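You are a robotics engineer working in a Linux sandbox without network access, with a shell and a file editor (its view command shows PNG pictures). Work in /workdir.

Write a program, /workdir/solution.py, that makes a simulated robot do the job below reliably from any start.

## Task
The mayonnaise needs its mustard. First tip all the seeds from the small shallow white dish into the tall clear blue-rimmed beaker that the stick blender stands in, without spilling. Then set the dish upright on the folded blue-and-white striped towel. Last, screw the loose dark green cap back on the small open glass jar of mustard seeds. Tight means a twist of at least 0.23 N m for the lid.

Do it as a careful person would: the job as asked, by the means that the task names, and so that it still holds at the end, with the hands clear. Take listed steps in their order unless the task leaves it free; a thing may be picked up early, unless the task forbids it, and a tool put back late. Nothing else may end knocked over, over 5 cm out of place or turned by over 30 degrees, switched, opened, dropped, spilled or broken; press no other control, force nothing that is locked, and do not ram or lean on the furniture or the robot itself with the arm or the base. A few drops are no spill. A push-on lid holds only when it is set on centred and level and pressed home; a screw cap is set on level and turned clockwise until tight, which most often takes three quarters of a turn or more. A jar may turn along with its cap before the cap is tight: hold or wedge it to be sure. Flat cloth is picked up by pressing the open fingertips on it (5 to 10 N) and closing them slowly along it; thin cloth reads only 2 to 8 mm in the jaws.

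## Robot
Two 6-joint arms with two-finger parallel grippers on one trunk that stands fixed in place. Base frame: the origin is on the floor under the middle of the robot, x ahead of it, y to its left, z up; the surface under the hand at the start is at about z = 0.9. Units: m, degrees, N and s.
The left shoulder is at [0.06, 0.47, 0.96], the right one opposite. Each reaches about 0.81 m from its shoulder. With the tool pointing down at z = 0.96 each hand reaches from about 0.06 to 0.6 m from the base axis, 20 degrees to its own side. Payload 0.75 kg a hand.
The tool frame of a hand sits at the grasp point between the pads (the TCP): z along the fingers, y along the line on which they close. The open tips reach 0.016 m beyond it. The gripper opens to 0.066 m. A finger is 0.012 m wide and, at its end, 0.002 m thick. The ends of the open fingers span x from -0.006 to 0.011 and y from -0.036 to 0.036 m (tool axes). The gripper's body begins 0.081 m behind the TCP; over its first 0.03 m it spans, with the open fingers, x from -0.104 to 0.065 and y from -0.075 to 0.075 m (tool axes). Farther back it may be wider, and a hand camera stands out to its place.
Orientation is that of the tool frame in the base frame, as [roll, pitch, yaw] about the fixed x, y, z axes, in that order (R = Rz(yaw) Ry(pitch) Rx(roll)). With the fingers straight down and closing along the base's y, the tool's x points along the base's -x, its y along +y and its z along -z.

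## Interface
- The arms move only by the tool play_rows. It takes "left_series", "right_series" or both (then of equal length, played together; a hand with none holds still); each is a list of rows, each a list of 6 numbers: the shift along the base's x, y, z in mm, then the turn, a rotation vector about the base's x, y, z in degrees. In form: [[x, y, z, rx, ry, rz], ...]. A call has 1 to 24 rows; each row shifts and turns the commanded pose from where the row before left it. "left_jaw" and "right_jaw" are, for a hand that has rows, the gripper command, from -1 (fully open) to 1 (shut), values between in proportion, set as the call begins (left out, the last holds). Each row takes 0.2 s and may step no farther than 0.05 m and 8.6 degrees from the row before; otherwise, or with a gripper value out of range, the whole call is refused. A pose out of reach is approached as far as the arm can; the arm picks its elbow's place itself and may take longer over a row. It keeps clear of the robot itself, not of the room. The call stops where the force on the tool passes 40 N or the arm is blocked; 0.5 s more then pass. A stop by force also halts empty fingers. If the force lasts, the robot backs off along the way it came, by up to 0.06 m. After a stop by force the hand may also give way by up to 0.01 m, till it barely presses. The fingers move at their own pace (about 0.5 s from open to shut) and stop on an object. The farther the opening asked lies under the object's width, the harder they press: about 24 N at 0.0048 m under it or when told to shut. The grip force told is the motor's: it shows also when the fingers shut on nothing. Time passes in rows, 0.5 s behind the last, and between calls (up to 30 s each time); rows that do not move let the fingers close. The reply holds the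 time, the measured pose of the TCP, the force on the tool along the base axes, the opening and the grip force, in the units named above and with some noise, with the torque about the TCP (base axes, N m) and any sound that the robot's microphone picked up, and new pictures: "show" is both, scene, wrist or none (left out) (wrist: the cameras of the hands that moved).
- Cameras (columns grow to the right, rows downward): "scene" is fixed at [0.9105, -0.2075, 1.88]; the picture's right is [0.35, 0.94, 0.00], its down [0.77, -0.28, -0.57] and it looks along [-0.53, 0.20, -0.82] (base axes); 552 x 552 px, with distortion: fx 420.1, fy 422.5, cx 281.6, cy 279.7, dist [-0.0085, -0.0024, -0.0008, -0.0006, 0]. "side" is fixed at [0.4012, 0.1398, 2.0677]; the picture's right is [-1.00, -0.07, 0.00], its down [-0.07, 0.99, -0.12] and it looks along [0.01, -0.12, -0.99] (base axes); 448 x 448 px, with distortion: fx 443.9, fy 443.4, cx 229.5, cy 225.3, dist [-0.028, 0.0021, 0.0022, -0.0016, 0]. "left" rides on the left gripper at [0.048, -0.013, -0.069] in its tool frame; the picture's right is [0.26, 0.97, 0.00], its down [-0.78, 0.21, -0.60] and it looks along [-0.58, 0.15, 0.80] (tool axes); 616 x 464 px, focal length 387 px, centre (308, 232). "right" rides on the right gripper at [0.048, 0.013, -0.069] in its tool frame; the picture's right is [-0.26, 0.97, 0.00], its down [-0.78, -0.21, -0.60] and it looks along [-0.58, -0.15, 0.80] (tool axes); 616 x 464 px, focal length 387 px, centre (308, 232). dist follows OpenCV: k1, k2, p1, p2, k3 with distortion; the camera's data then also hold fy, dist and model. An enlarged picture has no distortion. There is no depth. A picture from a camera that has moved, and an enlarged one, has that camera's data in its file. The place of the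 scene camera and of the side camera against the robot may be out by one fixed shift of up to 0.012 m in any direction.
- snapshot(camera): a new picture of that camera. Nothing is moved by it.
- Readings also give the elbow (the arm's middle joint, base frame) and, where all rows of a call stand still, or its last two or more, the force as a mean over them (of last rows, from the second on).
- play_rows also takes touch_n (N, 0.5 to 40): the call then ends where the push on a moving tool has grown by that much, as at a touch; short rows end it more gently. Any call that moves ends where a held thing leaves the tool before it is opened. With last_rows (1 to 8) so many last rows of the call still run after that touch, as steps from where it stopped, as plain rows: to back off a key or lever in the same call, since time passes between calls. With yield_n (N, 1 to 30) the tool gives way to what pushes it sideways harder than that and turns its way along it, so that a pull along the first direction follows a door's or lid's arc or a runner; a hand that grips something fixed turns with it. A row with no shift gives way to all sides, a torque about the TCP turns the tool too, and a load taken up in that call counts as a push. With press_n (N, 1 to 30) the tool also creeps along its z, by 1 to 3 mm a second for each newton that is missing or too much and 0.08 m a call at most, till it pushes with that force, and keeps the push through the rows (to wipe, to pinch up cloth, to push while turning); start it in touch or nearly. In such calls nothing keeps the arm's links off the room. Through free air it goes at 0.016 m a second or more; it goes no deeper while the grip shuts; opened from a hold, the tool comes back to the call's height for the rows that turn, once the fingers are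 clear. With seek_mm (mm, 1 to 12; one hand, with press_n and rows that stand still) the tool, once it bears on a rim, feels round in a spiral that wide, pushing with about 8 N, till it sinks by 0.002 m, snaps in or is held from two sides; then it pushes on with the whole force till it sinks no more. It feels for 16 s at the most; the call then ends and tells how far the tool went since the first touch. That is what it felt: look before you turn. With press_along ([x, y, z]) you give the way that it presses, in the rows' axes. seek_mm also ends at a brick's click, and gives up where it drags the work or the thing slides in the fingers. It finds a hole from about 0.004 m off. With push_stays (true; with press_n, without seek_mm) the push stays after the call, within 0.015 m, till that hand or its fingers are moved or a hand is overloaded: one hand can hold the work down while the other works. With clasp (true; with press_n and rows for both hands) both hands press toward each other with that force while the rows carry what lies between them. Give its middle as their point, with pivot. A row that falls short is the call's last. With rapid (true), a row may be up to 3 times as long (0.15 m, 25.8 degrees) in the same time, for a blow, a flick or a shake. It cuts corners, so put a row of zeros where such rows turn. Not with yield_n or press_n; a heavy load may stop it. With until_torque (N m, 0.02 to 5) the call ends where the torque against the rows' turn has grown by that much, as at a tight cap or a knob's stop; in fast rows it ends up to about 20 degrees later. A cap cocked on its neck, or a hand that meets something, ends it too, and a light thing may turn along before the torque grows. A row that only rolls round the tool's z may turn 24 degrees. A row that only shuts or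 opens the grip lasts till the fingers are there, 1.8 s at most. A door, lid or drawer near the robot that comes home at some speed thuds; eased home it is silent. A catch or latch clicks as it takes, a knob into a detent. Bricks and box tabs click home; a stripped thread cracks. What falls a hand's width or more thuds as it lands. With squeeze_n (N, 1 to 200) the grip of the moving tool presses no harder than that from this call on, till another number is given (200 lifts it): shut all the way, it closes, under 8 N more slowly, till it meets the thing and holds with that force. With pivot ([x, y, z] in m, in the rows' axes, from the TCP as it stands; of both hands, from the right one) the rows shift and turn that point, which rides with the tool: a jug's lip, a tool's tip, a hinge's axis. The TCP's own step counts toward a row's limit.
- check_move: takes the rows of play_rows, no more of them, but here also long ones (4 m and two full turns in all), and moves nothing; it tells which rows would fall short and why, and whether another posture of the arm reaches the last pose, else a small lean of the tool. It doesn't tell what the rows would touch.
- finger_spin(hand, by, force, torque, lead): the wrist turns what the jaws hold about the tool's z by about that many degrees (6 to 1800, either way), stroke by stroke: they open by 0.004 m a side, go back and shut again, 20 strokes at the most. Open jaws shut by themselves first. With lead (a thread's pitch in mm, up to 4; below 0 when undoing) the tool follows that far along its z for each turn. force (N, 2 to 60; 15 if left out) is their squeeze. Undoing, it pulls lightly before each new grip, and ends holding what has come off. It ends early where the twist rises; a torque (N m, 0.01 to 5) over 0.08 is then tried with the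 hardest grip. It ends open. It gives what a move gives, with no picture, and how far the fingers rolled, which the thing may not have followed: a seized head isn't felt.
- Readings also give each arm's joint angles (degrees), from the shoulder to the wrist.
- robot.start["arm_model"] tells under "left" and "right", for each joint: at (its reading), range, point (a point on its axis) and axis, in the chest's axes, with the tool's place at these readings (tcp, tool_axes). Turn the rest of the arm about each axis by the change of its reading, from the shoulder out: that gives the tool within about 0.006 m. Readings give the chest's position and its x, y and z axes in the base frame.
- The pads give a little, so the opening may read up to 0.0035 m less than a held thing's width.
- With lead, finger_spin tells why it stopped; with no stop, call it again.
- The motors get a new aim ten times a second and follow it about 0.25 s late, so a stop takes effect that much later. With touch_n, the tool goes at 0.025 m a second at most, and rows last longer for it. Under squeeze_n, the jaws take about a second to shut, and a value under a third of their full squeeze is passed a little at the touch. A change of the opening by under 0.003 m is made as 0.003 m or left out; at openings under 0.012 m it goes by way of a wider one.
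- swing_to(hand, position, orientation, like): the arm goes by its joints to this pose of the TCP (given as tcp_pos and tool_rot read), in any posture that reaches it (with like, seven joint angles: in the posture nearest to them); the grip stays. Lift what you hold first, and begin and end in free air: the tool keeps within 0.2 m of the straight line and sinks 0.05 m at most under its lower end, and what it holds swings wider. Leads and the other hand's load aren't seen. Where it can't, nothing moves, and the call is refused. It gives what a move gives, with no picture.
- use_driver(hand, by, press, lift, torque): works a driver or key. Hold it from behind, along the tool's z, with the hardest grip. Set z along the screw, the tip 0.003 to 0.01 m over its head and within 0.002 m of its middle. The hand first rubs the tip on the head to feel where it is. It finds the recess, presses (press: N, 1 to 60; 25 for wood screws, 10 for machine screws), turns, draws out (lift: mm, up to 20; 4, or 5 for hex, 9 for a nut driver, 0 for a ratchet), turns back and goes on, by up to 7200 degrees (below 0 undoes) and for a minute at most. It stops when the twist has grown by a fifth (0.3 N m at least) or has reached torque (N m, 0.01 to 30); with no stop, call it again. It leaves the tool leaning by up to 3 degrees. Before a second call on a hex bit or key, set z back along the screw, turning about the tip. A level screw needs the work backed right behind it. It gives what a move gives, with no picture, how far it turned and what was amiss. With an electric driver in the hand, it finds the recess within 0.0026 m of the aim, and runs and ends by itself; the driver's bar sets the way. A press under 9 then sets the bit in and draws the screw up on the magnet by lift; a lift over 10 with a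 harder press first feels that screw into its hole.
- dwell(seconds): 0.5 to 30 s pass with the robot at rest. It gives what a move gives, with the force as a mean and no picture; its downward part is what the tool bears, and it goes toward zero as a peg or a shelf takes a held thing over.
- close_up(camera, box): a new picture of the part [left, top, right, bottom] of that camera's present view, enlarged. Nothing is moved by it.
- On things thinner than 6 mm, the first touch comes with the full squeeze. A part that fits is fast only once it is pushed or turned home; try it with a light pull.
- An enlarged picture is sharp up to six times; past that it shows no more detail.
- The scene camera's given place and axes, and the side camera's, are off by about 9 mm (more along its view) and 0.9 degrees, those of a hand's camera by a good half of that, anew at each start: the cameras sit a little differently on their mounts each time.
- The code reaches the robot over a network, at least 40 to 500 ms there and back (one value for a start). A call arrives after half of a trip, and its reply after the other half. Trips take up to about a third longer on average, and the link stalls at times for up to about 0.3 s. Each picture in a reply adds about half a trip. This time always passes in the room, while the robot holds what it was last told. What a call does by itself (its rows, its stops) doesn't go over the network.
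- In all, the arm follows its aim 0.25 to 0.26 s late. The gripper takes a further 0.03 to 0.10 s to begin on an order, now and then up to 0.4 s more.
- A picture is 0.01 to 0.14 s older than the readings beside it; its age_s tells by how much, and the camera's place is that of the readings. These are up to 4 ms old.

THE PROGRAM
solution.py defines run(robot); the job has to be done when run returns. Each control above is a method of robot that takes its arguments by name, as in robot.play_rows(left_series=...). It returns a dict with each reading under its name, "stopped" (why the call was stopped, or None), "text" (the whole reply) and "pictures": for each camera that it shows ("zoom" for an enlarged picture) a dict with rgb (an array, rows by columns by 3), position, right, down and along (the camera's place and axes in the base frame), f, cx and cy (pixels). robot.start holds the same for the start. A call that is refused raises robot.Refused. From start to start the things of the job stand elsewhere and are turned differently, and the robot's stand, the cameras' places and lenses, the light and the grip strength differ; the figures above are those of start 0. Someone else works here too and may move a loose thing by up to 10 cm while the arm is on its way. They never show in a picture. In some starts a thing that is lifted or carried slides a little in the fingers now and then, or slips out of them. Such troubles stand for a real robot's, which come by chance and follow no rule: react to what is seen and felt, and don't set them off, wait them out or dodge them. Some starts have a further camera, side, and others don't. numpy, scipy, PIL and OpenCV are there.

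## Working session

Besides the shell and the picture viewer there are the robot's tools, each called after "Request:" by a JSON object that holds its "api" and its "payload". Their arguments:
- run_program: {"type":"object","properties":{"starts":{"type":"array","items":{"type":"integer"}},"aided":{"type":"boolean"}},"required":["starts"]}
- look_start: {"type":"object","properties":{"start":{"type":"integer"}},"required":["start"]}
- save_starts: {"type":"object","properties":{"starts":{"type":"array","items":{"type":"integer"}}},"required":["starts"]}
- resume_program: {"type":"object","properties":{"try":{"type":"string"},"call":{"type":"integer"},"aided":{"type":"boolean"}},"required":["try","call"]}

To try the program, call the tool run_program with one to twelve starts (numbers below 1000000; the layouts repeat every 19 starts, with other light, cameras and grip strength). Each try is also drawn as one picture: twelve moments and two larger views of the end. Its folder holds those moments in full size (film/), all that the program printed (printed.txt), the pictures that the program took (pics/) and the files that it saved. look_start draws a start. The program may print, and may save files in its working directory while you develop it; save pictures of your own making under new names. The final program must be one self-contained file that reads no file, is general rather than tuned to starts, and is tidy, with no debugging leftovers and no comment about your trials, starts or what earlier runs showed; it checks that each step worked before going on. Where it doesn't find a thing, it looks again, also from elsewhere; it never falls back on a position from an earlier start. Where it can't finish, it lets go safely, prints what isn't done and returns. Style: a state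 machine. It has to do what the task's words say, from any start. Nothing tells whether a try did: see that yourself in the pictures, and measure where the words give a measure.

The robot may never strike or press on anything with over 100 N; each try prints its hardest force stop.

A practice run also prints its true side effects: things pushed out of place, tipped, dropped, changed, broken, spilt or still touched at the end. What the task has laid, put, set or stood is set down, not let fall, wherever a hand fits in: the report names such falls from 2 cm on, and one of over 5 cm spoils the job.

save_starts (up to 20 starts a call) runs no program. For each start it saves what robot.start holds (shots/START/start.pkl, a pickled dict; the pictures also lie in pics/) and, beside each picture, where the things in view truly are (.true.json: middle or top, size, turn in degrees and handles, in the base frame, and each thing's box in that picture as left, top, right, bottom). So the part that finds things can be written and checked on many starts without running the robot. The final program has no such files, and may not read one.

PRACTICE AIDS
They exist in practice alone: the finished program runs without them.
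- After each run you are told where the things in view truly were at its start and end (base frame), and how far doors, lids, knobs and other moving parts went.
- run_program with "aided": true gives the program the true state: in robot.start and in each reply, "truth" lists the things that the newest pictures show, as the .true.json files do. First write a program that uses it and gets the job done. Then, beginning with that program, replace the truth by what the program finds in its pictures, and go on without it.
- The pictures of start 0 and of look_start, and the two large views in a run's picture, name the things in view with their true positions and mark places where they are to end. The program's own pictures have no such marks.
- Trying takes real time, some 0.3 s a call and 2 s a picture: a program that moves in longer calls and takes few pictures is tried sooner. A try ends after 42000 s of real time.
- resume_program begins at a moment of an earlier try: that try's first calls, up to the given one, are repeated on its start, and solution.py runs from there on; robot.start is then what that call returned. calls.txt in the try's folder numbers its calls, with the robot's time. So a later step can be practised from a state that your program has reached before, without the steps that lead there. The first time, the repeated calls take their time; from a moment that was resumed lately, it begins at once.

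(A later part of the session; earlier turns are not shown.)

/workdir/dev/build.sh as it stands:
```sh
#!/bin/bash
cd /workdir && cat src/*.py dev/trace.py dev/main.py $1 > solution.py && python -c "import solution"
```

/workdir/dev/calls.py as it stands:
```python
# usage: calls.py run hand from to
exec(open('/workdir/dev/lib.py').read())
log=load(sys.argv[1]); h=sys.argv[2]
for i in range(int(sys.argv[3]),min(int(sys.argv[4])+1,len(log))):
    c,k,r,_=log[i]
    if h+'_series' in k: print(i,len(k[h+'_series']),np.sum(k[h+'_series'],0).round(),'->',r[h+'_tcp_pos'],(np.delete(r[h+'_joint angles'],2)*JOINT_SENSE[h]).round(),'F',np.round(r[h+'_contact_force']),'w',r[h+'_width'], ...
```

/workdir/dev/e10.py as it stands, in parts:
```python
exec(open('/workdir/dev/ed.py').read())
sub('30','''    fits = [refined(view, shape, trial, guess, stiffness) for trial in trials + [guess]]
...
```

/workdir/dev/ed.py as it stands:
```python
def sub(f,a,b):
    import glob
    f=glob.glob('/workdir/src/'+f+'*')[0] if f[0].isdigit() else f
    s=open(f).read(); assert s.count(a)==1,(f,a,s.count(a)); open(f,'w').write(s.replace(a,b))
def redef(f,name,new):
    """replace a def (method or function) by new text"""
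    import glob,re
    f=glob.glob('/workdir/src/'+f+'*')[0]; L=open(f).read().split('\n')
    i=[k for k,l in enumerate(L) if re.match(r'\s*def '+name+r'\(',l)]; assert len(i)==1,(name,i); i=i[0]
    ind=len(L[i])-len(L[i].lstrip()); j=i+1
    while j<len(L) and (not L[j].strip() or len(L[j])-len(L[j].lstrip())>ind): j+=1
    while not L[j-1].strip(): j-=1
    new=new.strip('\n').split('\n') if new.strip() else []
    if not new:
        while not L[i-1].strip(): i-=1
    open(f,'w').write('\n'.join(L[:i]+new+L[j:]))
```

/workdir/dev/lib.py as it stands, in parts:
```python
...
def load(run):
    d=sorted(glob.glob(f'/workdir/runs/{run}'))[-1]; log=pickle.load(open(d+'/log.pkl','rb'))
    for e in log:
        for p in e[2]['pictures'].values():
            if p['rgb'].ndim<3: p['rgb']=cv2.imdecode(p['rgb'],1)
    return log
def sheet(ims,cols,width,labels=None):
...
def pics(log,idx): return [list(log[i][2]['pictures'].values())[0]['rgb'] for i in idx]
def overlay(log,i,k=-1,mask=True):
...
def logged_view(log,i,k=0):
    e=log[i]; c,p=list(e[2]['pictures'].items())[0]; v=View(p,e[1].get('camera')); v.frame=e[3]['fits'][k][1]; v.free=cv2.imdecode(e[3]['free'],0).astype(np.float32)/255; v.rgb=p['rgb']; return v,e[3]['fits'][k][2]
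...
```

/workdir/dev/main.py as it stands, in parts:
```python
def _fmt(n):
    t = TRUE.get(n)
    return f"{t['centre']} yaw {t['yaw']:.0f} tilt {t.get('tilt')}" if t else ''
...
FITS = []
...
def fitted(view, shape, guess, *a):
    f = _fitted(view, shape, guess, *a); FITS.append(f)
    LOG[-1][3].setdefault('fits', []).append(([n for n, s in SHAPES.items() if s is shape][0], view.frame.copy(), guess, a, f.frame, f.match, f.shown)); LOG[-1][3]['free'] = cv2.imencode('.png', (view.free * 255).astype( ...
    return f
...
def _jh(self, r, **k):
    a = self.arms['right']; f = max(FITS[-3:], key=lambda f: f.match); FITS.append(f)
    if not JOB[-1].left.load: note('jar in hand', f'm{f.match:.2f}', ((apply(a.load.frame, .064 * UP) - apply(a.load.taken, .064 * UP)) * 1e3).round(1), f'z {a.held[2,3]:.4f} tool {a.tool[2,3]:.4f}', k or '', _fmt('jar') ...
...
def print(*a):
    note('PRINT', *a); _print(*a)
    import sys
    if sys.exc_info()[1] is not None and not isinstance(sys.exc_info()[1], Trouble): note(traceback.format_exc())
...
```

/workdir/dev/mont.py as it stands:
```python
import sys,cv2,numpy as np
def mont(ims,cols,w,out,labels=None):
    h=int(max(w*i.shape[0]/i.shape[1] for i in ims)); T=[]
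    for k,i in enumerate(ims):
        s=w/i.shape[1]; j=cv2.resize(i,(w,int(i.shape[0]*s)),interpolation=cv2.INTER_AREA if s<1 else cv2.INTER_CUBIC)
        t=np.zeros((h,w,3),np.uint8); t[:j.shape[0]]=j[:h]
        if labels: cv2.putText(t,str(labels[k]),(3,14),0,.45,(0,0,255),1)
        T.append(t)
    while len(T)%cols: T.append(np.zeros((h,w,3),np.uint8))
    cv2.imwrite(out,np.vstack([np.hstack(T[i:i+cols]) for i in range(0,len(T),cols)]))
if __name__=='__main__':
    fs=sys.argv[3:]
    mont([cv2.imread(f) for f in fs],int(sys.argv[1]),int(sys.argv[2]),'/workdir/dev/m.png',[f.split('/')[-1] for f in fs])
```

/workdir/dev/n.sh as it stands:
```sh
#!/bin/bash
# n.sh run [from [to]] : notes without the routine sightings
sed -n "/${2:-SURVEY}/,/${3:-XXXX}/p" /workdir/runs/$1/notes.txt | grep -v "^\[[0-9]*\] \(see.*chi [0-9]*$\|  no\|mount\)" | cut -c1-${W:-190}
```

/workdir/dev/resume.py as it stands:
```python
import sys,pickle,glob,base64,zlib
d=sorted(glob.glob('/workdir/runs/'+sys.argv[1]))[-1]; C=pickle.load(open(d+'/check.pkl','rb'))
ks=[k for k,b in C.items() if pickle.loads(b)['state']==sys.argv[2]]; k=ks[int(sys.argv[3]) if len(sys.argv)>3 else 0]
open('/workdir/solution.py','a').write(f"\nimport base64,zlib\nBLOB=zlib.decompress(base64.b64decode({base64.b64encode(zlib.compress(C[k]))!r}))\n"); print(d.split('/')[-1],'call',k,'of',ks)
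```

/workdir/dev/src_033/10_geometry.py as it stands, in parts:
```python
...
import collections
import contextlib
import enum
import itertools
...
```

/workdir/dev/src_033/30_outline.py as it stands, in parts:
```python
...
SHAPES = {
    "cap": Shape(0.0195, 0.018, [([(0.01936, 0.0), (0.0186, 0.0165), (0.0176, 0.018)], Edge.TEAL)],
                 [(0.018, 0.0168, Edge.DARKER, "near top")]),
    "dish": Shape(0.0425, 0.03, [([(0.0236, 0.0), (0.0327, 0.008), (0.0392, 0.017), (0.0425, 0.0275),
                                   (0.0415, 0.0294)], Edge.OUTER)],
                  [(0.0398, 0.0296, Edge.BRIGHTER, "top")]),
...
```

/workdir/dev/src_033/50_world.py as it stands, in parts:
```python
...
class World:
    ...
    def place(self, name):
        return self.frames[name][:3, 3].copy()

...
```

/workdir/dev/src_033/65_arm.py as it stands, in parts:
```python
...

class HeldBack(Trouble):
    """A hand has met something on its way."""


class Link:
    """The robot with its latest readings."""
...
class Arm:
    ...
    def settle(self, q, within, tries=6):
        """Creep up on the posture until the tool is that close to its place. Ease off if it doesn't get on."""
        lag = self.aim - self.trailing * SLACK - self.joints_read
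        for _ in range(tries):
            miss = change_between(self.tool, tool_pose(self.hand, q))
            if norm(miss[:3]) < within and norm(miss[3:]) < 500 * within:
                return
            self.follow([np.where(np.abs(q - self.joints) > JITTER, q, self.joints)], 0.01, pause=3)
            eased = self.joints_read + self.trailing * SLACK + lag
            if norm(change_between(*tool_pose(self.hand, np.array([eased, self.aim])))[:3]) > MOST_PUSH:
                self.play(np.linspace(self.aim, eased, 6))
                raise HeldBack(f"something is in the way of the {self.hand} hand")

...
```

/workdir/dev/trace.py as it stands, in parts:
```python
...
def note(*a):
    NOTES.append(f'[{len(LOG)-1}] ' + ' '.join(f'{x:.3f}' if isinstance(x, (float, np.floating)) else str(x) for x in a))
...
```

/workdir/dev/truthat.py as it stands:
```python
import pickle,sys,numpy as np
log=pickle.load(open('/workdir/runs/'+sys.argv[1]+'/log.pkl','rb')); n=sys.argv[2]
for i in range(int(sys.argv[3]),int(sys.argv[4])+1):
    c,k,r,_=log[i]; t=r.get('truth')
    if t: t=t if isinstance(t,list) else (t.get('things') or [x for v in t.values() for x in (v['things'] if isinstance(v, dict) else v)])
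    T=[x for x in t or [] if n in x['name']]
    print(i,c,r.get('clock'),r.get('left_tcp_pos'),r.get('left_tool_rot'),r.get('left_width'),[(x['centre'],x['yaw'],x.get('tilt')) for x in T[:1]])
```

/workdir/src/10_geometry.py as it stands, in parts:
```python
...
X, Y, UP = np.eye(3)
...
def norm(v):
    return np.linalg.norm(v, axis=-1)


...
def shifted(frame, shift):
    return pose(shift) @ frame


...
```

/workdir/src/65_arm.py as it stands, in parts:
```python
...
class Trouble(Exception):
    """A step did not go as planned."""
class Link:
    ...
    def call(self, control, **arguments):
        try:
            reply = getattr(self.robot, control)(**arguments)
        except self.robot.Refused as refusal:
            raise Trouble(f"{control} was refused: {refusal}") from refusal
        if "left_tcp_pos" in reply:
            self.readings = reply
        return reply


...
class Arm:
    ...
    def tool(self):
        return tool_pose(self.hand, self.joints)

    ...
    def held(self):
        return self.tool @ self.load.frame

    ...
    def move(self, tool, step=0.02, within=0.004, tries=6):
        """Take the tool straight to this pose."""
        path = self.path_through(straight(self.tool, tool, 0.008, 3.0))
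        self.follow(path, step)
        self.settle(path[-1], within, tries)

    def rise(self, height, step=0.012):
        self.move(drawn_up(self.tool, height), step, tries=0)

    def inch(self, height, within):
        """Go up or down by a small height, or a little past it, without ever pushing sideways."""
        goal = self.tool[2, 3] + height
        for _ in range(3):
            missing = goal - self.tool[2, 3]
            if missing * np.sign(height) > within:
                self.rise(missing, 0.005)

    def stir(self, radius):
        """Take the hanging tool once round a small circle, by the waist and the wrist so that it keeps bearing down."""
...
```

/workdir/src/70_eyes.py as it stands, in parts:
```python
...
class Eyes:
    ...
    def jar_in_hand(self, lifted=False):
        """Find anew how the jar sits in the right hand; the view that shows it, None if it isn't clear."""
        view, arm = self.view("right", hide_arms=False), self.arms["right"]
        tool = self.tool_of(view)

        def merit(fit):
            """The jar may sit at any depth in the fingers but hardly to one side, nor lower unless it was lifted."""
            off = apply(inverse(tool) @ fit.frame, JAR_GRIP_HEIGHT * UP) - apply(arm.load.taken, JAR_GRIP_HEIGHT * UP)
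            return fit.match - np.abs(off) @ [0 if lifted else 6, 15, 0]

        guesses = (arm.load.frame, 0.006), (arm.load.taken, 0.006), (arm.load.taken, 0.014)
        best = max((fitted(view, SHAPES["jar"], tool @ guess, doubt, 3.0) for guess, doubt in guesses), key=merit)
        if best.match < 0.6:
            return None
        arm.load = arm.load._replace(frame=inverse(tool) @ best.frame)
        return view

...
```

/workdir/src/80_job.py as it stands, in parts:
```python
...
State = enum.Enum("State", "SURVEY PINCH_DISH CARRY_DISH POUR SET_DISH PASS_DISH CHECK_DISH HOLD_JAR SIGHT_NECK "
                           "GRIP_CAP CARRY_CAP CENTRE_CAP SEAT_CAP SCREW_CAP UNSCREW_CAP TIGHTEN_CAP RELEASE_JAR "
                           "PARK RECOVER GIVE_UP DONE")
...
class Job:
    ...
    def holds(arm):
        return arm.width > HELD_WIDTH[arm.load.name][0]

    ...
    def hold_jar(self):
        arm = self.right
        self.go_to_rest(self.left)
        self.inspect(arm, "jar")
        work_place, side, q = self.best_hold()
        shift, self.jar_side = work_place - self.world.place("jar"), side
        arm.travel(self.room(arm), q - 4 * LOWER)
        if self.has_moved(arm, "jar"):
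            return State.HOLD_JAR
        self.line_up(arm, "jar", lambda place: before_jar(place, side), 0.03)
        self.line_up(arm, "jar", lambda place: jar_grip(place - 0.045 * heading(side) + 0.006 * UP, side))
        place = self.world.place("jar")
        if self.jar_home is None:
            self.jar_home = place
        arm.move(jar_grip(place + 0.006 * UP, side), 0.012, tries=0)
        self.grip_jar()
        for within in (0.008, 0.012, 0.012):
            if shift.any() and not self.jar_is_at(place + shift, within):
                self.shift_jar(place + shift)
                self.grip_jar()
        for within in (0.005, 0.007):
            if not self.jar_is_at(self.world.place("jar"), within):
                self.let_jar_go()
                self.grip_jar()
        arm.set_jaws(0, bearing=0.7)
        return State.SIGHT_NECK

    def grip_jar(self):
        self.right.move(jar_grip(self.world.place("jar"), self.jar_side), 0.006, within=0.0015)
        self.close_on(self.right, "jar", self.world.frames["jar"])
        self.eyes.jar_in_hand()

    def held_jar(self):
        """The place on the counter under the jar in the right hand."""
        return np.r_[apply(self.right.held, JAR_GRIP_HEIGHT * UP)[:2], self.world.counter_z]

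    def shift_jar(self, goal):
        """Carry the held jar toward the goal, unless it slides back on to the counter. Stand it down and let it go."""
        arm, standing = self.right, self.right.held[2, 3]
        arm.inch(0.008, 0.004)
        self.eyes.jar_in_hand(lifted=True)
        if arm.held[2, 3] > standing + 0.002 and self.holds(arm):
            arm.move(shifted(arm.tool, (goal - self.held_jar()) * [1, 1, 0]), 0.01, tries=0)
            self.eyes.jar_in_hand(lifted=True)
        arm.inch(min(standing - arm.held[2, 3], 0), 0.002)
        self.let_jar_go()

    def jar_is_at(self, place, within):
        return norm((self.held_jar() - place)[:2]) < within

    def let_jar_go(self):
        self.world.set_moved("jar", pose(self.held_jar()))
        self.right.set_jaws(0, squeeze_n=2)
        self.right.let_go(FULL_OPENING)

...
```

```bash
cd /workdir; python - <<'E'
exec(open('dev/ed.py').read())
sub('10','import contextlib\n','')
sub('65','''class HeldBack(Trouble):
    """A hand has met something on its way."""


''','')
sub('65','raise HeldBack(','raise Trouble(')
E
grep -n HeldBack src/* dev/main.py; python dev/lint.py; dev/build.sh; python dev/resume.py 033_start62 HOLD_JAR 0; python -c "import solution; print('ok')"
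```

```text
unused ['__init__']
undefined set()
2234 lines
033_start62 call 108 of [108, 156, 220, 240, 300, 369, 445, 505, 610, 666, 728]
ok
```

Request:
{"api": "resume_program", "payload": {"try": "033_start62", "call": 108, "aided": true}}

```text
start 62: the program ran to its end; ended at 554 s after 170 calls; force stops 0; side effects: none; picture: runs/034_start62/film.png
truly, at the start (base frame, m): dish of mustard seeds middle [0.5, 0.12, 0.915], turned -90.0 degrees; blending beaker middle [0.643, 0.278, 0.977], turned -90.0 degrees; folded tea towel middle [0.419, -0.163, 0.908], turned -63.0 degrees; mustard seed jar middle [0.412, 0.105, 0.95], turned 64.0 degrees; lid middle [0.42, 0.25, 0.909], turned -90.0 degrees; blender turbo key middle [0.695, 0.296, 1.203], slid to -0.0 (shut 0.0, open 0.002); blender shaft middle [0.67, 0.287, 1.0], turned -70.0 degrees; pestle middle [0.63, -0.62, 0.919], turned -10.0 degrees; blender on key middle [0.701, 0.298, 1.227], slid to -0.0 (shut 0.0, open 0.002); stick blender middle [0.719, 0.304, 1.171], turned -70.0 degrees
truly, at the end (base frame, m): dish of mustard seeds middle [0.428, -0.165, 0.932], turned -105.0 degrees; blending beaker middle [0.643, 0.278, 0.977], turned -90.0 degrees; folded tea towel middle [0.419, -0.163, 0.908], turned -63.0 degrees; mustard seed jar middle [0.407, 0.131, 0.95], turned 65.0 degrees; lid middle [0.407, 0.131, 0.995], turned 112.0 degrees; blender turbo key middle [0.696, 0.296, 1.203], slid to -0.0 (shut 0.0, open 0.002); blender on key middle [0.701, 0.298, 1.227], slid to -0.0 (shut 0.0, open 0.002); blender shaft middle [0.67, 0.287, 1.0], turned -70.0 degrees; stick blender middle [0.719, 0.304, 1.171], turned -70.0 degrees; pestle middle [0.63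, -0.62, 0.919], turned -10.0 degrees
truly, parts that move: blender turbo key slides from 0 (shut) to 2 (open) mm: -0 at the start, -0 to -0 on the way, -0 at the end; blender on key slides from 0 (shut) to 2 (open) mm: -0 at the start, -0 to -0 on the way, -0 at the end; speed dial turns from 0 (shut) to 160 (open) degrees: 0 at the start, 0 to 0 on the way, 0 at the end; socket switch turns from -9 (shut) to 9 (open) degrees: 9 at the start, 9 to 9 on the way, 9 at the end
HOLD_JAR: something is in the way of the right hand
The cap is tightened with 0.37 N m; it has turned by 260 degrees and sunk by 2.8 mm.
Done: tipping all the seeds into the beaker.
Done: setting the dish on the towel.
Done: screwing the cap tight.
```

```bash
cd /workdir; dev/n.sh 034_start62 RESUMED GRIP_CAP | head -30 | cut -c1-170; python dev/truthat.py 034_start62 jar 20 45 2>&1 | tail -30 | cut -c1-170
```

```text
[0] RESUMED; extra calls 3
[0] ===== HOLD_JAR t 210.100
[9] line up jar
[12] line up jar
[20] jar in hand m0.83 [ 1.3 -1.6 -1.4] z 0.9005 tool 0.9679  [0.413, 0.104, 0.95] yaw 64 tilt 0
[23] jar in hand m0.84 [ 2.7 -0.9 -2.8] z 0.9038 tool 0.9725 {'lifted': True} [0.413, 0.104, 0.955] yaw 64 tilt 1
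[25] jar in hand m0.60 [ 2.7 -0.9 -2.8] z 0.9160 tool 0.9847 {'lifted': True} [0.41, 0.133, 0.951] yaw 66 tilt 4
[34] PRINT HOLD_JAR: something is in the way of the right hand
[34] ===== RECOVER t 281.400
[42] ===== HOLD_JAR t 300.600
[51] line up jar
[53] line up jar
[62] jar in hand m0.91 [ 1.  -0.3 -1.3] z 0.9009 tool 0.9667  [0.407, 0.131, 0.95] yaw 64 tilt 0
[63] ===== SIGHT_NECK t 343.200
[69] not on jar m0.77 s1.00 [-2.4  2.2 70.9] tilt 0.5 turned 0 sunk 0.0 | true [ 13. 119.   0.] tilt 0 rel yaw -154 jar yaw 64 tilt 0 z 0.95
[75] neck [0.4077 0.128  0.9002] counter 0.9017 m0.94 s0.59 [-0.4 -0.4 -1. ] m0.83 s0.44 [0.2 0.  0. ] m0.93 s0.42 [0.2 0.1 0.3]
[75] twist 0.03(-154,64)
[75] ===== GRIP_CAP t 362.900
20 snapshot None None None None [([0.413, 0.104, 0.95], 64.0, 0)]
21 play_rows 255.8 [0.2949, 0.4658, 1.1687] [-178.6, 1.9, 175.7] 0.0222 [([0.413, 0.105, 0.95], 64.0, 1)]
22 play_rows 257.7 [0.2949, 0.4658, 1.1687] [-178.6, 1.9, 175.7] 0.0222 [([0.413, 0.104, 0.954], 64.0, 1)]
23 snapshot None None None None [([0.413, 0.104, 0.955], 64.0, 1)]
24 play_rows 261.0 [0.2949, 0.4658, 1.1688] [-178.6, 1.9, 175.7] 0.0222 [([0.41, 0.133, 0.951], 66.0, 4)]
25 snapshot None None None None [([0.41, 0.133, 0.951], 66.0, 4)]
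26 play_rows 264.4 [0.2948, 0.4658, 1.1688] [-178.6, 1.9, 175.7] 0.0222 [([0.41, 0.135, 0.951], 67.0, 4)]
27 play_rows 266.6 [0.2948, 0.4658, 1.1688] [-178.6, 1.9, 175.7] 0.0222 [([0.41, 0.135, 0.951], 67.0, 5)]
28 play_rows 268.9 [0.2948, 0.4658, 1.1688] [-178.6, 1.9, 175.7] 0.0222 [([0.41, 0.136, 0.951], 67.0, 5)]
29 play_rows 271.0 [0.2948, 0.4658, 1.1688] [-178.6, 1.9, 175.7] 0.0222 [([0.407, 0.131, 0.95], 64.0, 0)]
30 play_rows 273.1 [0.2948, 0.4658, 1.1688] [-178.6, 1.9, 175.7] 0.0222 [([0.407, 0.131, 0.95], 64.0, 0)]
31 play_rows 275.2 [0.2948, 0.4658, 1.1688] [-178.6, 2.0, 175.7] 0.0222 [([0.407, 0.131, 0.95], 64.0, 0)]
32 play_rows 277.3 [0.2948, 0.4658, 1.1688] [-178.6, 2.0, 175.7] 0.0222 [([0.407, 0.131, 0.95], 64.0, 0)]
33 play_rows 279.4 [0.2948, 0.4658, 1.1688] [-178.6, 2.0, 175.7] 0.0222 [([0.407, 0.131, 0.95], 64.0, 0)]
34 play_rows 281.4 [0.2948, 0.4658, 1.1688] [-178.6, 2.0, 175.7] 0.0222 [([0.407, 0.131, 0.95], 64.0, 0)]
35 play_rows 283.1 [0.2948, 0.4658, 1.1688] [-178.6, 2.0, 175.7] 0.0222 [([0.407, 0.131, 0.95], 64.0, 0)]
36 play_rows 285.2 [0.2951, 0.4655, 1.1688] [-178.6, 1.9, 175.7] 0.0423 [([0.407, 0.131, 0.95], 64.0, 0)]
37 play_rows 286.9 [0.2951, 0.4656, 1.1688] [-178.6, 1.9, 175.7] 0.0423 [([0.407, 0.131, 0.95], 64.0, 0)]
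38 play_rows 289.0 [0.295, 0.4656, 1.1688] [-178.6, 1.9, 175.7] 0.0423 [([0.407, 0.131, 0.95], 64.0, 0)]
39 play_rows 291.7 [0.295, 0.4657, 1.1689] [-178.6, 1.9, 175.7] 0.0423 [([0.407, 0.131, 0.95], 64.0, 0)]
40 play_rows 294.0 [0.2949, 0.4658, 1.1689] [-178.7, 1.9, 175.7] 0.0423 [([0.407, 0.131, 0.95], 64.0, 0)]
41 swing_to 295.5 [0.2949, 0.4658, 1.1689] [-178.7, 1.9, 175.7] 0.0423 [([0.407, 0.131, 0.95], 64.0, 0)]
42 play_rows 300.6 [0.2948, 0.4659, 1.1689] [-178.7, 1.8, 175.7] 0.0423 [([0.407, 0.131, 0.95], 64.0, 0)]
43 play_rows 306.3 [0.2948, 0.466, 1.1689] [-178.7, 1.8, 175.7] 0.0423 [([0.407, 0.131, 0.95], 64.0, 0)]
44 snapshot None None None None [([0.407, 0.131, 0.95], 64.0, 0)]
45 play_rows 312.8 [0.2947, 0.466, 1.1689] [-178.7, 1.8, 175.7] 0.0423 [([0.407, 0.131, 0.95], 64.0, 0)]
```

```bash
cd /workdir; python dev/calls.py 034_start62 right 21 35 | cut -c1-150; python - <<'E' 2>&1 | tail
exec(open('/workdir/dev/lib.py').read())
log=load('034_start62'); v,taken=logged_view(log,25,1)
for dz in (0,-.008,-.016):
  for lean in (3.,):
    f=fitted(v,SHAPES['jar'],shifted(taken,dz*UP),.006,lean); print(dz,lean,round(f.match,2),round(f.shown,2),f.place,np.degrees(f.axis[:2]))
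sheet([overlay(log,23,0),log[25][2]['pictures']['right']['rgb']],2,500,[23,25])
E
```

```text
21 5 [-0.  0. 20.  1. -1.  0.] -> [0.4206, 0.091, 0.9764] [ 58.  35.  89.   3. -28.   2.] F [-0. -2. -8.] w 0.0415 
22 5 [-0. -0.  8.  0.  0.  0.] -> [0.4204, 0.0906, 0.9806] [ 58.  35.  89.   3. -27.   2.] F [  4.   5. -10.] w 0.0415 
24 7 [ -3.  34. -19.  -1.   1.  -0.] -> [0.4184, 0.1217, 0.9926] [ 60.  38.  81.  10. -23.  -4.] F [ -8. -15.   2.] w 0.0382 
26 7 [ -1.  -1. -19.  -0.   0.  -0.] -> [0.4178, 0.1231, 0.9928] [ 60.  39.  81.   8. -26.  -2.] F [ 3.  6. 12.] w 0.038 
27 7 [  0.  -0. -16.  -0.  -0.  -0.] -> [0.4188, 0.1236, 0.9926] [ 60.  39.  81.   8. -28.  -2.] F [-2. -5. 16.] w 0.038 
28 7 [ -0.  -0. -15.  -0.  -0.  -0.] -> [0.4193, 0.1241, 0.9924] [ 60.  40.  81.   8. -30.  -2.] F [ 0. -2. 22.] w 0.038 
29 6 [ 2.  0. 12.  1. -0. -0.] -> [0.4194, 0.1239, 0.9646] [ 60.  42.  82.   8. -29.  -2.] F [3. 4. 4.] w 0.0395 
30 6 [  0.  -1. -12.  -1.   0.   0.] -> [0.4196, 0.1235, 0.9628] [ 60.  42.  82.   8. -29.  -2.] F [ 1.  2. 10.] w 0.066 
31 6 [-3. -3. 17. -2.  1.  1.] -> [0.4161, 0.1209, 0.9569] [ 60.  41.  82.   8. -25.  -2.] F [ 9. 16.  0.] w 0.066 
32 6 [ 1.  2. 22.  2. -1.  0.] -> [0.4159, 0.1207, 0.9571] [ 60.  41.  82.   9. -25.  -4.] F [ 3.  5. -5.] w 0.066 
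33 6 [ 1. -0. 18.  2. -1.  0.] -> [0.4155, 0.1214, 0.9674] [ 60.  40.  82.   7. -25.  -2.] F [-1.  0. -8.] w 0.066 
34 6 [ -1.  -1. -24.  -3.   1.   0.] -> [0.4151, 0.1217, 0.9671] [ 60.  40.  82.   7. -24.  -2.] F [ 1.  3. -1.] w 0.066 
0 3.0 0.46 0.3 [0.4068 0.1259 0.9186] [-0.7171 -1.9368]
-0.008 3.0 0.79 0.25 [0.4085 0.125  0.9014] [-0.2282  2.7177]
-0.016 3.0 0.64 0.29 [0.4096 0.1349 0.9046] [ 0.6094 -2.2005]
```

View /workdir/dev/m.png

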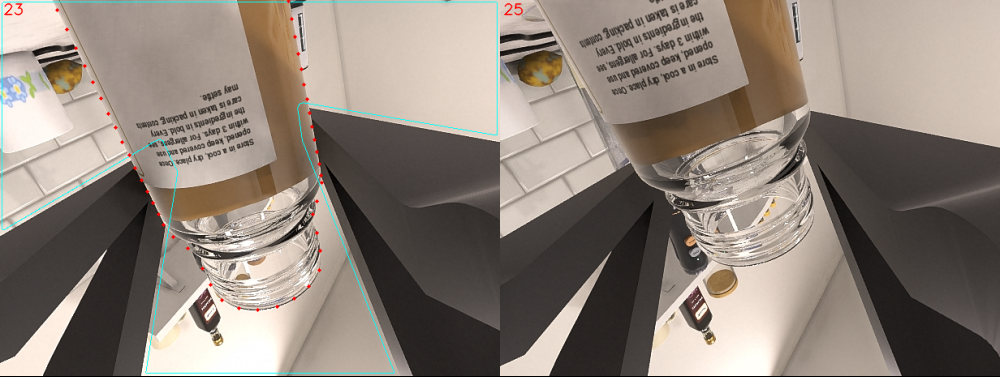

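```bash
cd /workdir; python - <<'E'
exec(open('dev/ed.py').read())
redef('65','inch','''
    def inch(self, height, within):
        """Go up or down by a small height, or a little past it, without pushing hard or sideways."""
        goal = self.tool[2, 3] + height
        for longest in (abs(height), 0.007, 0.005):
            missing = goal - self.tool[2, 3]
            if missing * np.sign(height) > within:
                self.rise(np.clip(missing, -longest, longest), 0.005)
''')
sub('70','''        guesses = (arm.load.frame, 0.006), (arm.load.taken, 0.006), (arm.load.taken, 0.014)
        best = max((fitted(view, SHAPES["jar"], tool @ guess, doubt, 3.0) for guess, doubt in guesses), key=merit)
''','''        guesses = [(tool @ arm.load.frame, 0.006), (tool @ arm.load.taken, 0.014)]
        guesses += [(shifted(tool @ arm.load.taken, -0.007 * slid * UP), 0.006) for slid in range(4 if lifted else 1)]
        best = max((fitted(view, SHAPES["jar"], guess, doubt, 3.0) for guess, doubt in guesses), key=merit)
''')
sub('80','''        arm.inch(min(standing - arm.held[2, 3], 0), 0.002)
''','''        arm.inch(min(standing - arm.held[2, 3], 0), 0.003)
''')
s=open('dev/main.py').read()
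s=s.replace("f = max(FITS[-3:], key=lambda f: f.match); FITS.append(f)","f = max(FITS[-6 if k else -3:], key=lambda f: f.match); FITS.append(f)")
open('dev/main.py','w').write(s)
open('dev/e16.py','w').write('''
# bench: carry the jar to and fro
def _bench(self):
    a = self.held_jar(); b = self.jar_home
    if norm(a - b) < 0.02: b = a + [0.0, -0.03, 0]
    for k in range(8):
        note('--- carry', k)
        self.shift_jar(a if k % 2 else b); note('let go', _fmt('jar'), self.world.place('jar')); self.grip_jar()
    return State.DONE
Job.sight_neck = _bench
''')
E
python dev/lint.py; dev/build.sh dev/e16.py; python dev/resume.py 033_start62 HOLD_JAR 0; python -c "import solution; print('ok')"
```

```text
unused ['__init__']
undefined set()
2235 lines
033_start62 call 108 of [108, 156, 220, 240, 300, 369, 445, 505, 610, 666, 728]
ok
```

Request:
{"api": "resume_program", "payload": {"try": "033_start62", "call": 108, "aided": true}}

```text
start 62: the program ran to its end; ended at 528 s after 169 calls; force stops 0; side effects: mustard seed jar is still touched; picture: runs/035_start62/film.png
truly, at the start (base frame, m): dish of mustard seeds middle [0.5, 0.12, 0.915], turned -90.0 degrees; blending beaker middle [0.643, 0.278, 0.977], turned -90.0 degrees; folded tea towel middle [0.419, -0.163, 0.908], turned -63.0 degrees; mustard seed jar middle [0.412, 0.105, 0.95], turned 64.0 degrees; lid middle [0.42, 0.25, 0.909], turned -90.0 degrees; blender turbo key middle [0.695, 0.296, 1.203], slid to -0.0 (shut 0.0, open 0.002); blender shaft middle [0.67, 0.287, 1.0], turned -70.0 degrees; pestle middle [0.63, -0.62, 0.919], turned -10.0 degrees; blender on key middle [0.701, 0.298, 1.227], slid to -0.0 (shut 0.0, open 0.002); stick blender middle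 [0.719, 0.304, 1.171], turned -70.0 degrees
truly, at the end (base frame, m): dish of mustard seeds middle [0.428, -0.165, 0.932], turned -105.0 degrees; blending beaker middle [0.643, 0.278, 0.977], turned -90.0 degrees; folded tea towel middle [0.419, -0.163, 0.908], turned -63.0 degrees; mustard seed jar middle [0.407, 0.139, 0.95], turned 74.0 degrees; lid middle [0.42, 0.25, 0.909], turned -90.0 degrees; blender shaft middle [0.67, 0.287, 1.0], turned -70.0 degrees; milk jug middle [0.652, -0.093, 0.95], turned -70.0 degrees; flowered cup middle [0.778, 0.191, 0.943], turned -70.0 degrees; stick blender middle [0.719, 0.304, 1.171], turned -70.0 degrees; blender turbo key middle [0.696, 0.296, 1.203], slid to -0.0 (shut 0.0, open 0.002); blender on key middle [0.701, 0.298, 1.227], slid to -0.0 (shut 0.0, open 0.002)
truly, parts that move: blender turbo key slides from 0 (shut) to 2 (open) mm: -0 at the start, -0 to -0 on the way, -0 at the end; blender on key slides from 0 (shut) to 2 (open) mm: -0 at the start, -0 to -0 on the way, -0 at the end
Done: tipping all the seeds into the beaker.
Done: setting the dish on the towel.
Not done: screwing the cap tight.
```

```bash
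cd /workdir; dev/n.sh 035_start62 RESUMED END | head -64 | cut -c1-130 | sed "s/{'lifted': True}/L/;s/jar in hand//"
```

```text
[0] RESUMED; extra calls 3
[0] ===== HOLD_JAR t 210.100
[9] line up jar
[13] line up jar
[22]  m0.87 [ 1.1 -1.5 -2. ] z 0.9007 tool 0.9672  [0.414, 0.104, 0.95] yaw 64 tilt 0
[26]  m0.86 [ 2.6 -1.6 -3.2] z 0.9045 tool 0.9724 L [0.414, 0.103, 0.956] yaw 64 tilt 1
[28]  m0.95 [ 1.1 -1.6 -1.9] z 0.9161 tool 0.9827 L [0.409, 0.136, 0.966] yaw 64 tilt 1
[36]  m0.94 [0.9 0.7 0.1] z 0.9005 tool 0.9675  [0.409, 0.138, 0.95] yaw 64 tilt 0
[37] --- carry 0
[41]  m0.92 [ 2.2  0.7 -1.2] z 0.9053 tool 0.9734 L [0.409, 0.136, 0.956] yaw 64 tilt 1
[43]  m0.87 [0.7 0.7 0.2] z 0.9074 tool 0.9742 L [0.413, 0.107, 0.956] yaw 64 tilt 1
[47] let go [0.413, 0.105, 0.95] yaw 68 tilt 0 [0.412  0.101  0.9015]
[53]  m0.83 [ 1.7  0.7 -2.8] z 0.9002 tool 0.9629  [0.412, 0.105, 0.95] yaw 68 tilt 0
[53] --- carry 1
[57]  m0.82 [ 2.1  0.7 -2.9] z 0.9073 tool 0.9703 L [0.412, 0.105, 0.957] yaw 68 tilt 1
[59]  m0.91 [21.   0.6  0.3] z 0.9002 tool 0.9823 L [0.411, 0.137, 0.951] yaw 71 tilt 4
[61] let go [0.411, 0.135, 0.95] yaw 71 tilt 0 [0.4079 0.131  0.9015]
[67]  m0.85 [ 2.4 -0.6 -2.1] z 0.8994 tool 0.9674  [0.41, 0.135, 0.95] yaw 72 tilt 0
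[67] --- carry 2
[71]  m0.87 [ 2.5 -0.6 -2.2] z 0.9013 tool 0.9695 L [0.409, 0.135, 0.952] yaw 72 tilt 1
[73] let go [0.408, 0.134, 0.95] yaw 72 tilt 0 [0.4066 0.1281 0.9015]
[82]  m0.86 [ 1.9 -0.6 -0.9] z 0.8998 tool 0.9657  [0.409, 0.134, 0.95] yaw 73 tilt 0
[82] --- carry 3
[86]  m0.90 [ 2.2 -0.6 -1.2] z 0.9073 tool 0.9737 L [0.409, 0.133, 0.958] yaw 72 tilt 1
[88]  m0.88 [ 1.7 -0.7 -1. ] z 0.9165 tool 0.9823 L [0.407, 0.139, 0.967] yaw 73 tilt 0
[91] let go [0.408, 0.139, 0.95] yaw 73 tilt 0 [0.4052 0.1331 0.9015]
[97]  m0.91 [ 1.5 -0.   0.1] z 0.9000 tool 0.9666  [0.407, 0.139, 0.95] yaw 73 tilt 0
[97] --- carry 4
[101]  m0.92 [ 2.   0.  -0.1] z 0.9049 tool 0.9721 L [0.407, 0.139, 0.955] yaw 73 tilt 1
[103]  m0.86 [ 1.4 -0.1  0.2] z 0.9095 tool 0.9760 L [0.413, 0.108, 0.959] yaw 73 tilt 1
[107] let go [0.414, 0.107, 0.95] yaw 73 tilt 0 [0.4119 0.1007 0.9015]
[117]  m0.92 [1.6 0.1 0.2] z 0.8999 tool 0.9649  [0.414, 0.107, 0.95] yaw 73 tilt 0
[117] --- carry 5
[120]  m0.92 [ 2.3  0.2 -0.1] z 0.9053 tool 0.9710 L [0.414, 0.106, 0.956] yaw 72 tilt 1
[122]  m0.90 [ 1.9  0.1 -0. ] z 0.9147 tool 0.9800 L [0.41, 0.138, 0.965] yaw 73 tilt 0
[125] let go [0.41, 0.138, 0.95] yaw 73 tilt 0 [0.4075 0.1314 0.9015]
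[131]  m0.93 [1.4 0.9 0.2] z 0.9000 tool 0.9685  [0.409, 0.139, 0.95] yaw 73 tilt 0
[131] --- carry 6
[135]  m0.92 [1.7 1.  0.1] z 0.9051 tool 0.9738 L [0.409, 0.138, 0.956] yaw 73 tilt 1
[137]  m0.82 [1.  0.9 0.3] z 0.9071 tool 0.9752 L [0.412, 0.108, 0.957] yaw 73 tilt 1
[141] let go [0.414, 0.107, 0.95] yaw 73 tilt 0 [0.4116 0.1006 0.9015]
[148]  m0.87 [ 1.8 -0.6 -0.1] z 0.8997 tool 0.9678  [0.414, 0.107, 0.95] yaw 73 tilt 0
[148] --- carry 7
[152]  m0.91 [ 1.8 -0.5 -0.1] z 0.9072 tool 0.9753 L [0.414, 0.106, 0.957] yaw 73 tilt 1
[154]  m0.90 [ 2.5 -0.4 -0.6] z 0.9141 tool 0.9828 L [0.409, 0.137, 0.965] yaw 73 tilt 0
[157] let go [0.408, 0.138, 0.95] yaw 74 tilt 0 [0.406  0.1318 0.9015]
[163]  m0.86 [1.6 0.9 0.1] z 0.8998 tool 0.9657  [0.407, 0.139, 0.95] yaw 74 tilt 0
[163] PRINT Done: tipping all the seeds into the beaker.
[163] PRINT Done: setting the dish on the towel.
[163] PRINT Not done: screwing the cap tight.
[166] END 
```

```bash
cd /workdir; python - <<'E'
exec(open('dev/ed.py').read())
redef('80','shift_jar','''
    def shift_jar(self, goal):
        """Carry the held jar toward the goal for as long as it stays off the counter. Stand it down and let it go."""
        arm, standing = self.right, self.right.held[2, 3]
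        arm.inch(0.008, 0.003)
        for _ in range(8):
            self.eyes.jar_in_hand(lifted=True)
            way = (goal - self.held_jar()) * [1, 1, 0]
            if norm(way) < 0.007 or arm.held[2, 3] < standing + 0.001 or not self.holds(arm):
                break
            arm.move(shifted(arm.tool, way / np.ceil(norm(way) / 0.045)), 0.01, tries=0)
        arm.inch(min(standing - arm.held[2, 3], 0), 0.003)
        self.let_jar_go()
''')
sub('80','for within in (0.008, 0.012, 0.012):','for within in (0.008, 0.012, 0.012, 0.015, 0.015):')
E
python dev/lint.py; dev/n.sh 033_start65 PINCH_DISH CHECK_DISH | head -18 | cut -c1-150;  dev/n.sh 033_start68 POUR CHECK_DISH | head -24 | cut -c1-150; python - <<'E'
exec(open('/workdir/dev/lib.py').read())
ims=[]
for s in (60,65): ims.append(pics(load(f'033_start{s}'),[-1])[0])
sheet(ims,2,760,[60,65])
E
```

```text
unused ['__init__']
undefined set()
2237 lines
[31] ===== PINCH_DISH t 25.500
[36] line up dish
[49] held dish m0.94 s0.31 w10.2 F11 tip 1 [0.485 0.093 0.938] tilt 1 | 
[49] ===== CARRY_DISH t 56.900
[53] held dish m1.00 s0.54 w16.3 F14 tip 51 [0.469 0.096 1.077] tilt 52 | 
[53] PRINT CARRY_DISH: the dish has slipped in the fingers
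[53] ===== RECOVER t 62.200
[55] held dish m0.97 s0.57 w16.3 F14 tip 51 [0.469 0.097 1.076] tilt 52 | 
[57] held dish m0.99 s0.54 w16.3 F13 tip 51 [0.435 0.088 0.976] tilt 50 | 
[66] ===== PINCH_DISH t 93.300
[73] line up dish
[82] held dish m0.95 s0.31 w10.2 F12 tip 2 [0.448 0.079 0.935] tilt 2 | 
[82] ===== CARRY_DISH t 127.700
[86] held dish m0.90 s0.31 w10.2 F12 tip 1 [0.461 0.088 1.105] tilt 2 | 
[88] held dish m0.83 s0.31 w10.2 F12 tip 2 [0.574 0.186 1.103] tilt 1 | 
[91] ===== POUR t 139.400
[94] held dish m0.85 s0.32 w10.2 F12 tip 1 [0.617 0.172 1.111] tilt 52 | 
[98] held dish m0.82 s0.34 w9.3 F13 tip 6 [0.574 0.184 1.09 ] tilt 7 | 
[53] ===== POUR t 70.000
[56] held dish m0.86 s0.28 w9.4 F12 tip 2 [0.611 0.234 1.116] tilt 52 | 
[60] held dish m0.76 s0.29 w2.7 F14 tip 2 [0.563 0.238 1.095] tilt 5 | 
[61] seeds left 0.000
[61] ===== SET_DISH t 93.900
[62] held dish m0.80 s0.27 w2.7 F14 tip 2 [0.563 0.239 1.095] tilt 4 | 
[63] ===== PASS_DISH t 93.900
[68] held dish m0.89 s0.53 w2.2 F12 tip 8 [ 0.314 -0.02   0.94 ] tilt 8 | 
[73] STOPPED play_rows stopped in row 5 (left hand): the held thing left the tool; the commanded pose is now the measured one
[73] PRINT PASS_DISH: the left arm didn't get there: stopped in row 5 (left hand): the held thing left the tool; the commanded pose is now the measure
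[73] ===== RECOVER t 125.600
[80] ===== PINCH_DISH t 144.900
[96] line up dish
[107] held dish m0.94 s0.66 w10.7 F12 tip 2 [ 0.349 -0.008  0.935] tilt 1 | 
[107] ===== SET_DISH t 189.200
[108] held dish m0.94 s0.65 w10.7 F12 tip 1 [ 0.349 -0.008  0.934] tilt 1 | 
[109] ===== PASS_DISH t 189.200
[111] held dish m0.92 s0.65 w10.7 F11 tip 2 [ 0.309 -0.018  0.957] tilt 1 | 
[118] ===== PINCH_DISH t 211.500
[123] line up dish
[132] held dish m0.76 s0.29 w8.7 F18 tip 2 [ 0.311 -0.033  0.936] tilt 3 | 
[132] ===== SET_DISH t 237.700
[133] held dish m0.77 s0.30 w8.7 F18 tip 3 [ 0.311 -0.033  0.935] tilt 3 | 
[137] held dish m0.92 s0.27 w8.7 F18 tip 3 [ 0.461 -0.149  0.975] tilt 1 | 
```

View /workdir/dev/m.png

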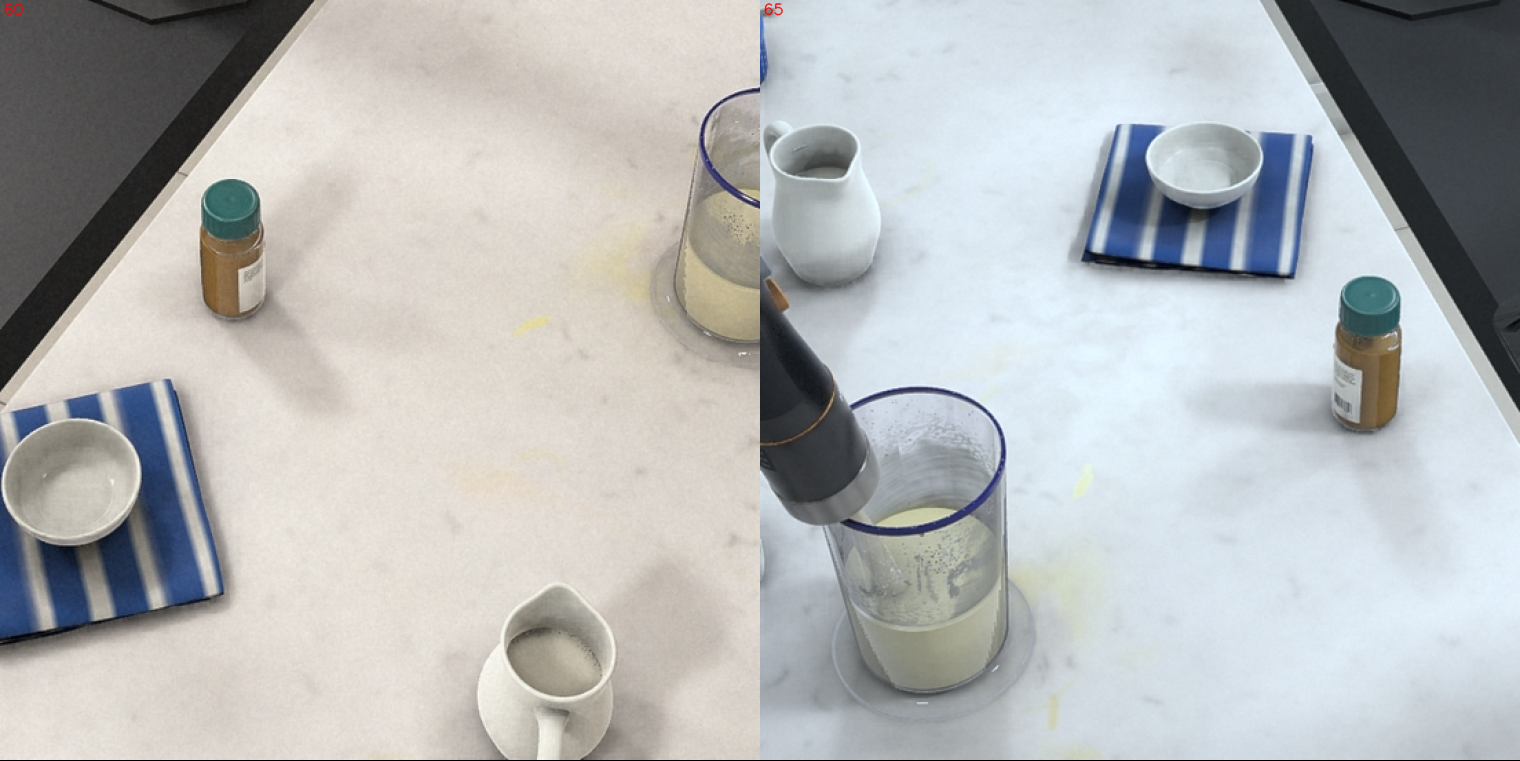

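```bash
cd /workdir; dev/build.sh; python -c "import solution; print('ok')"; rm -rf dev/src_036; cp -r src dev/src_036
```

```text
ok
```

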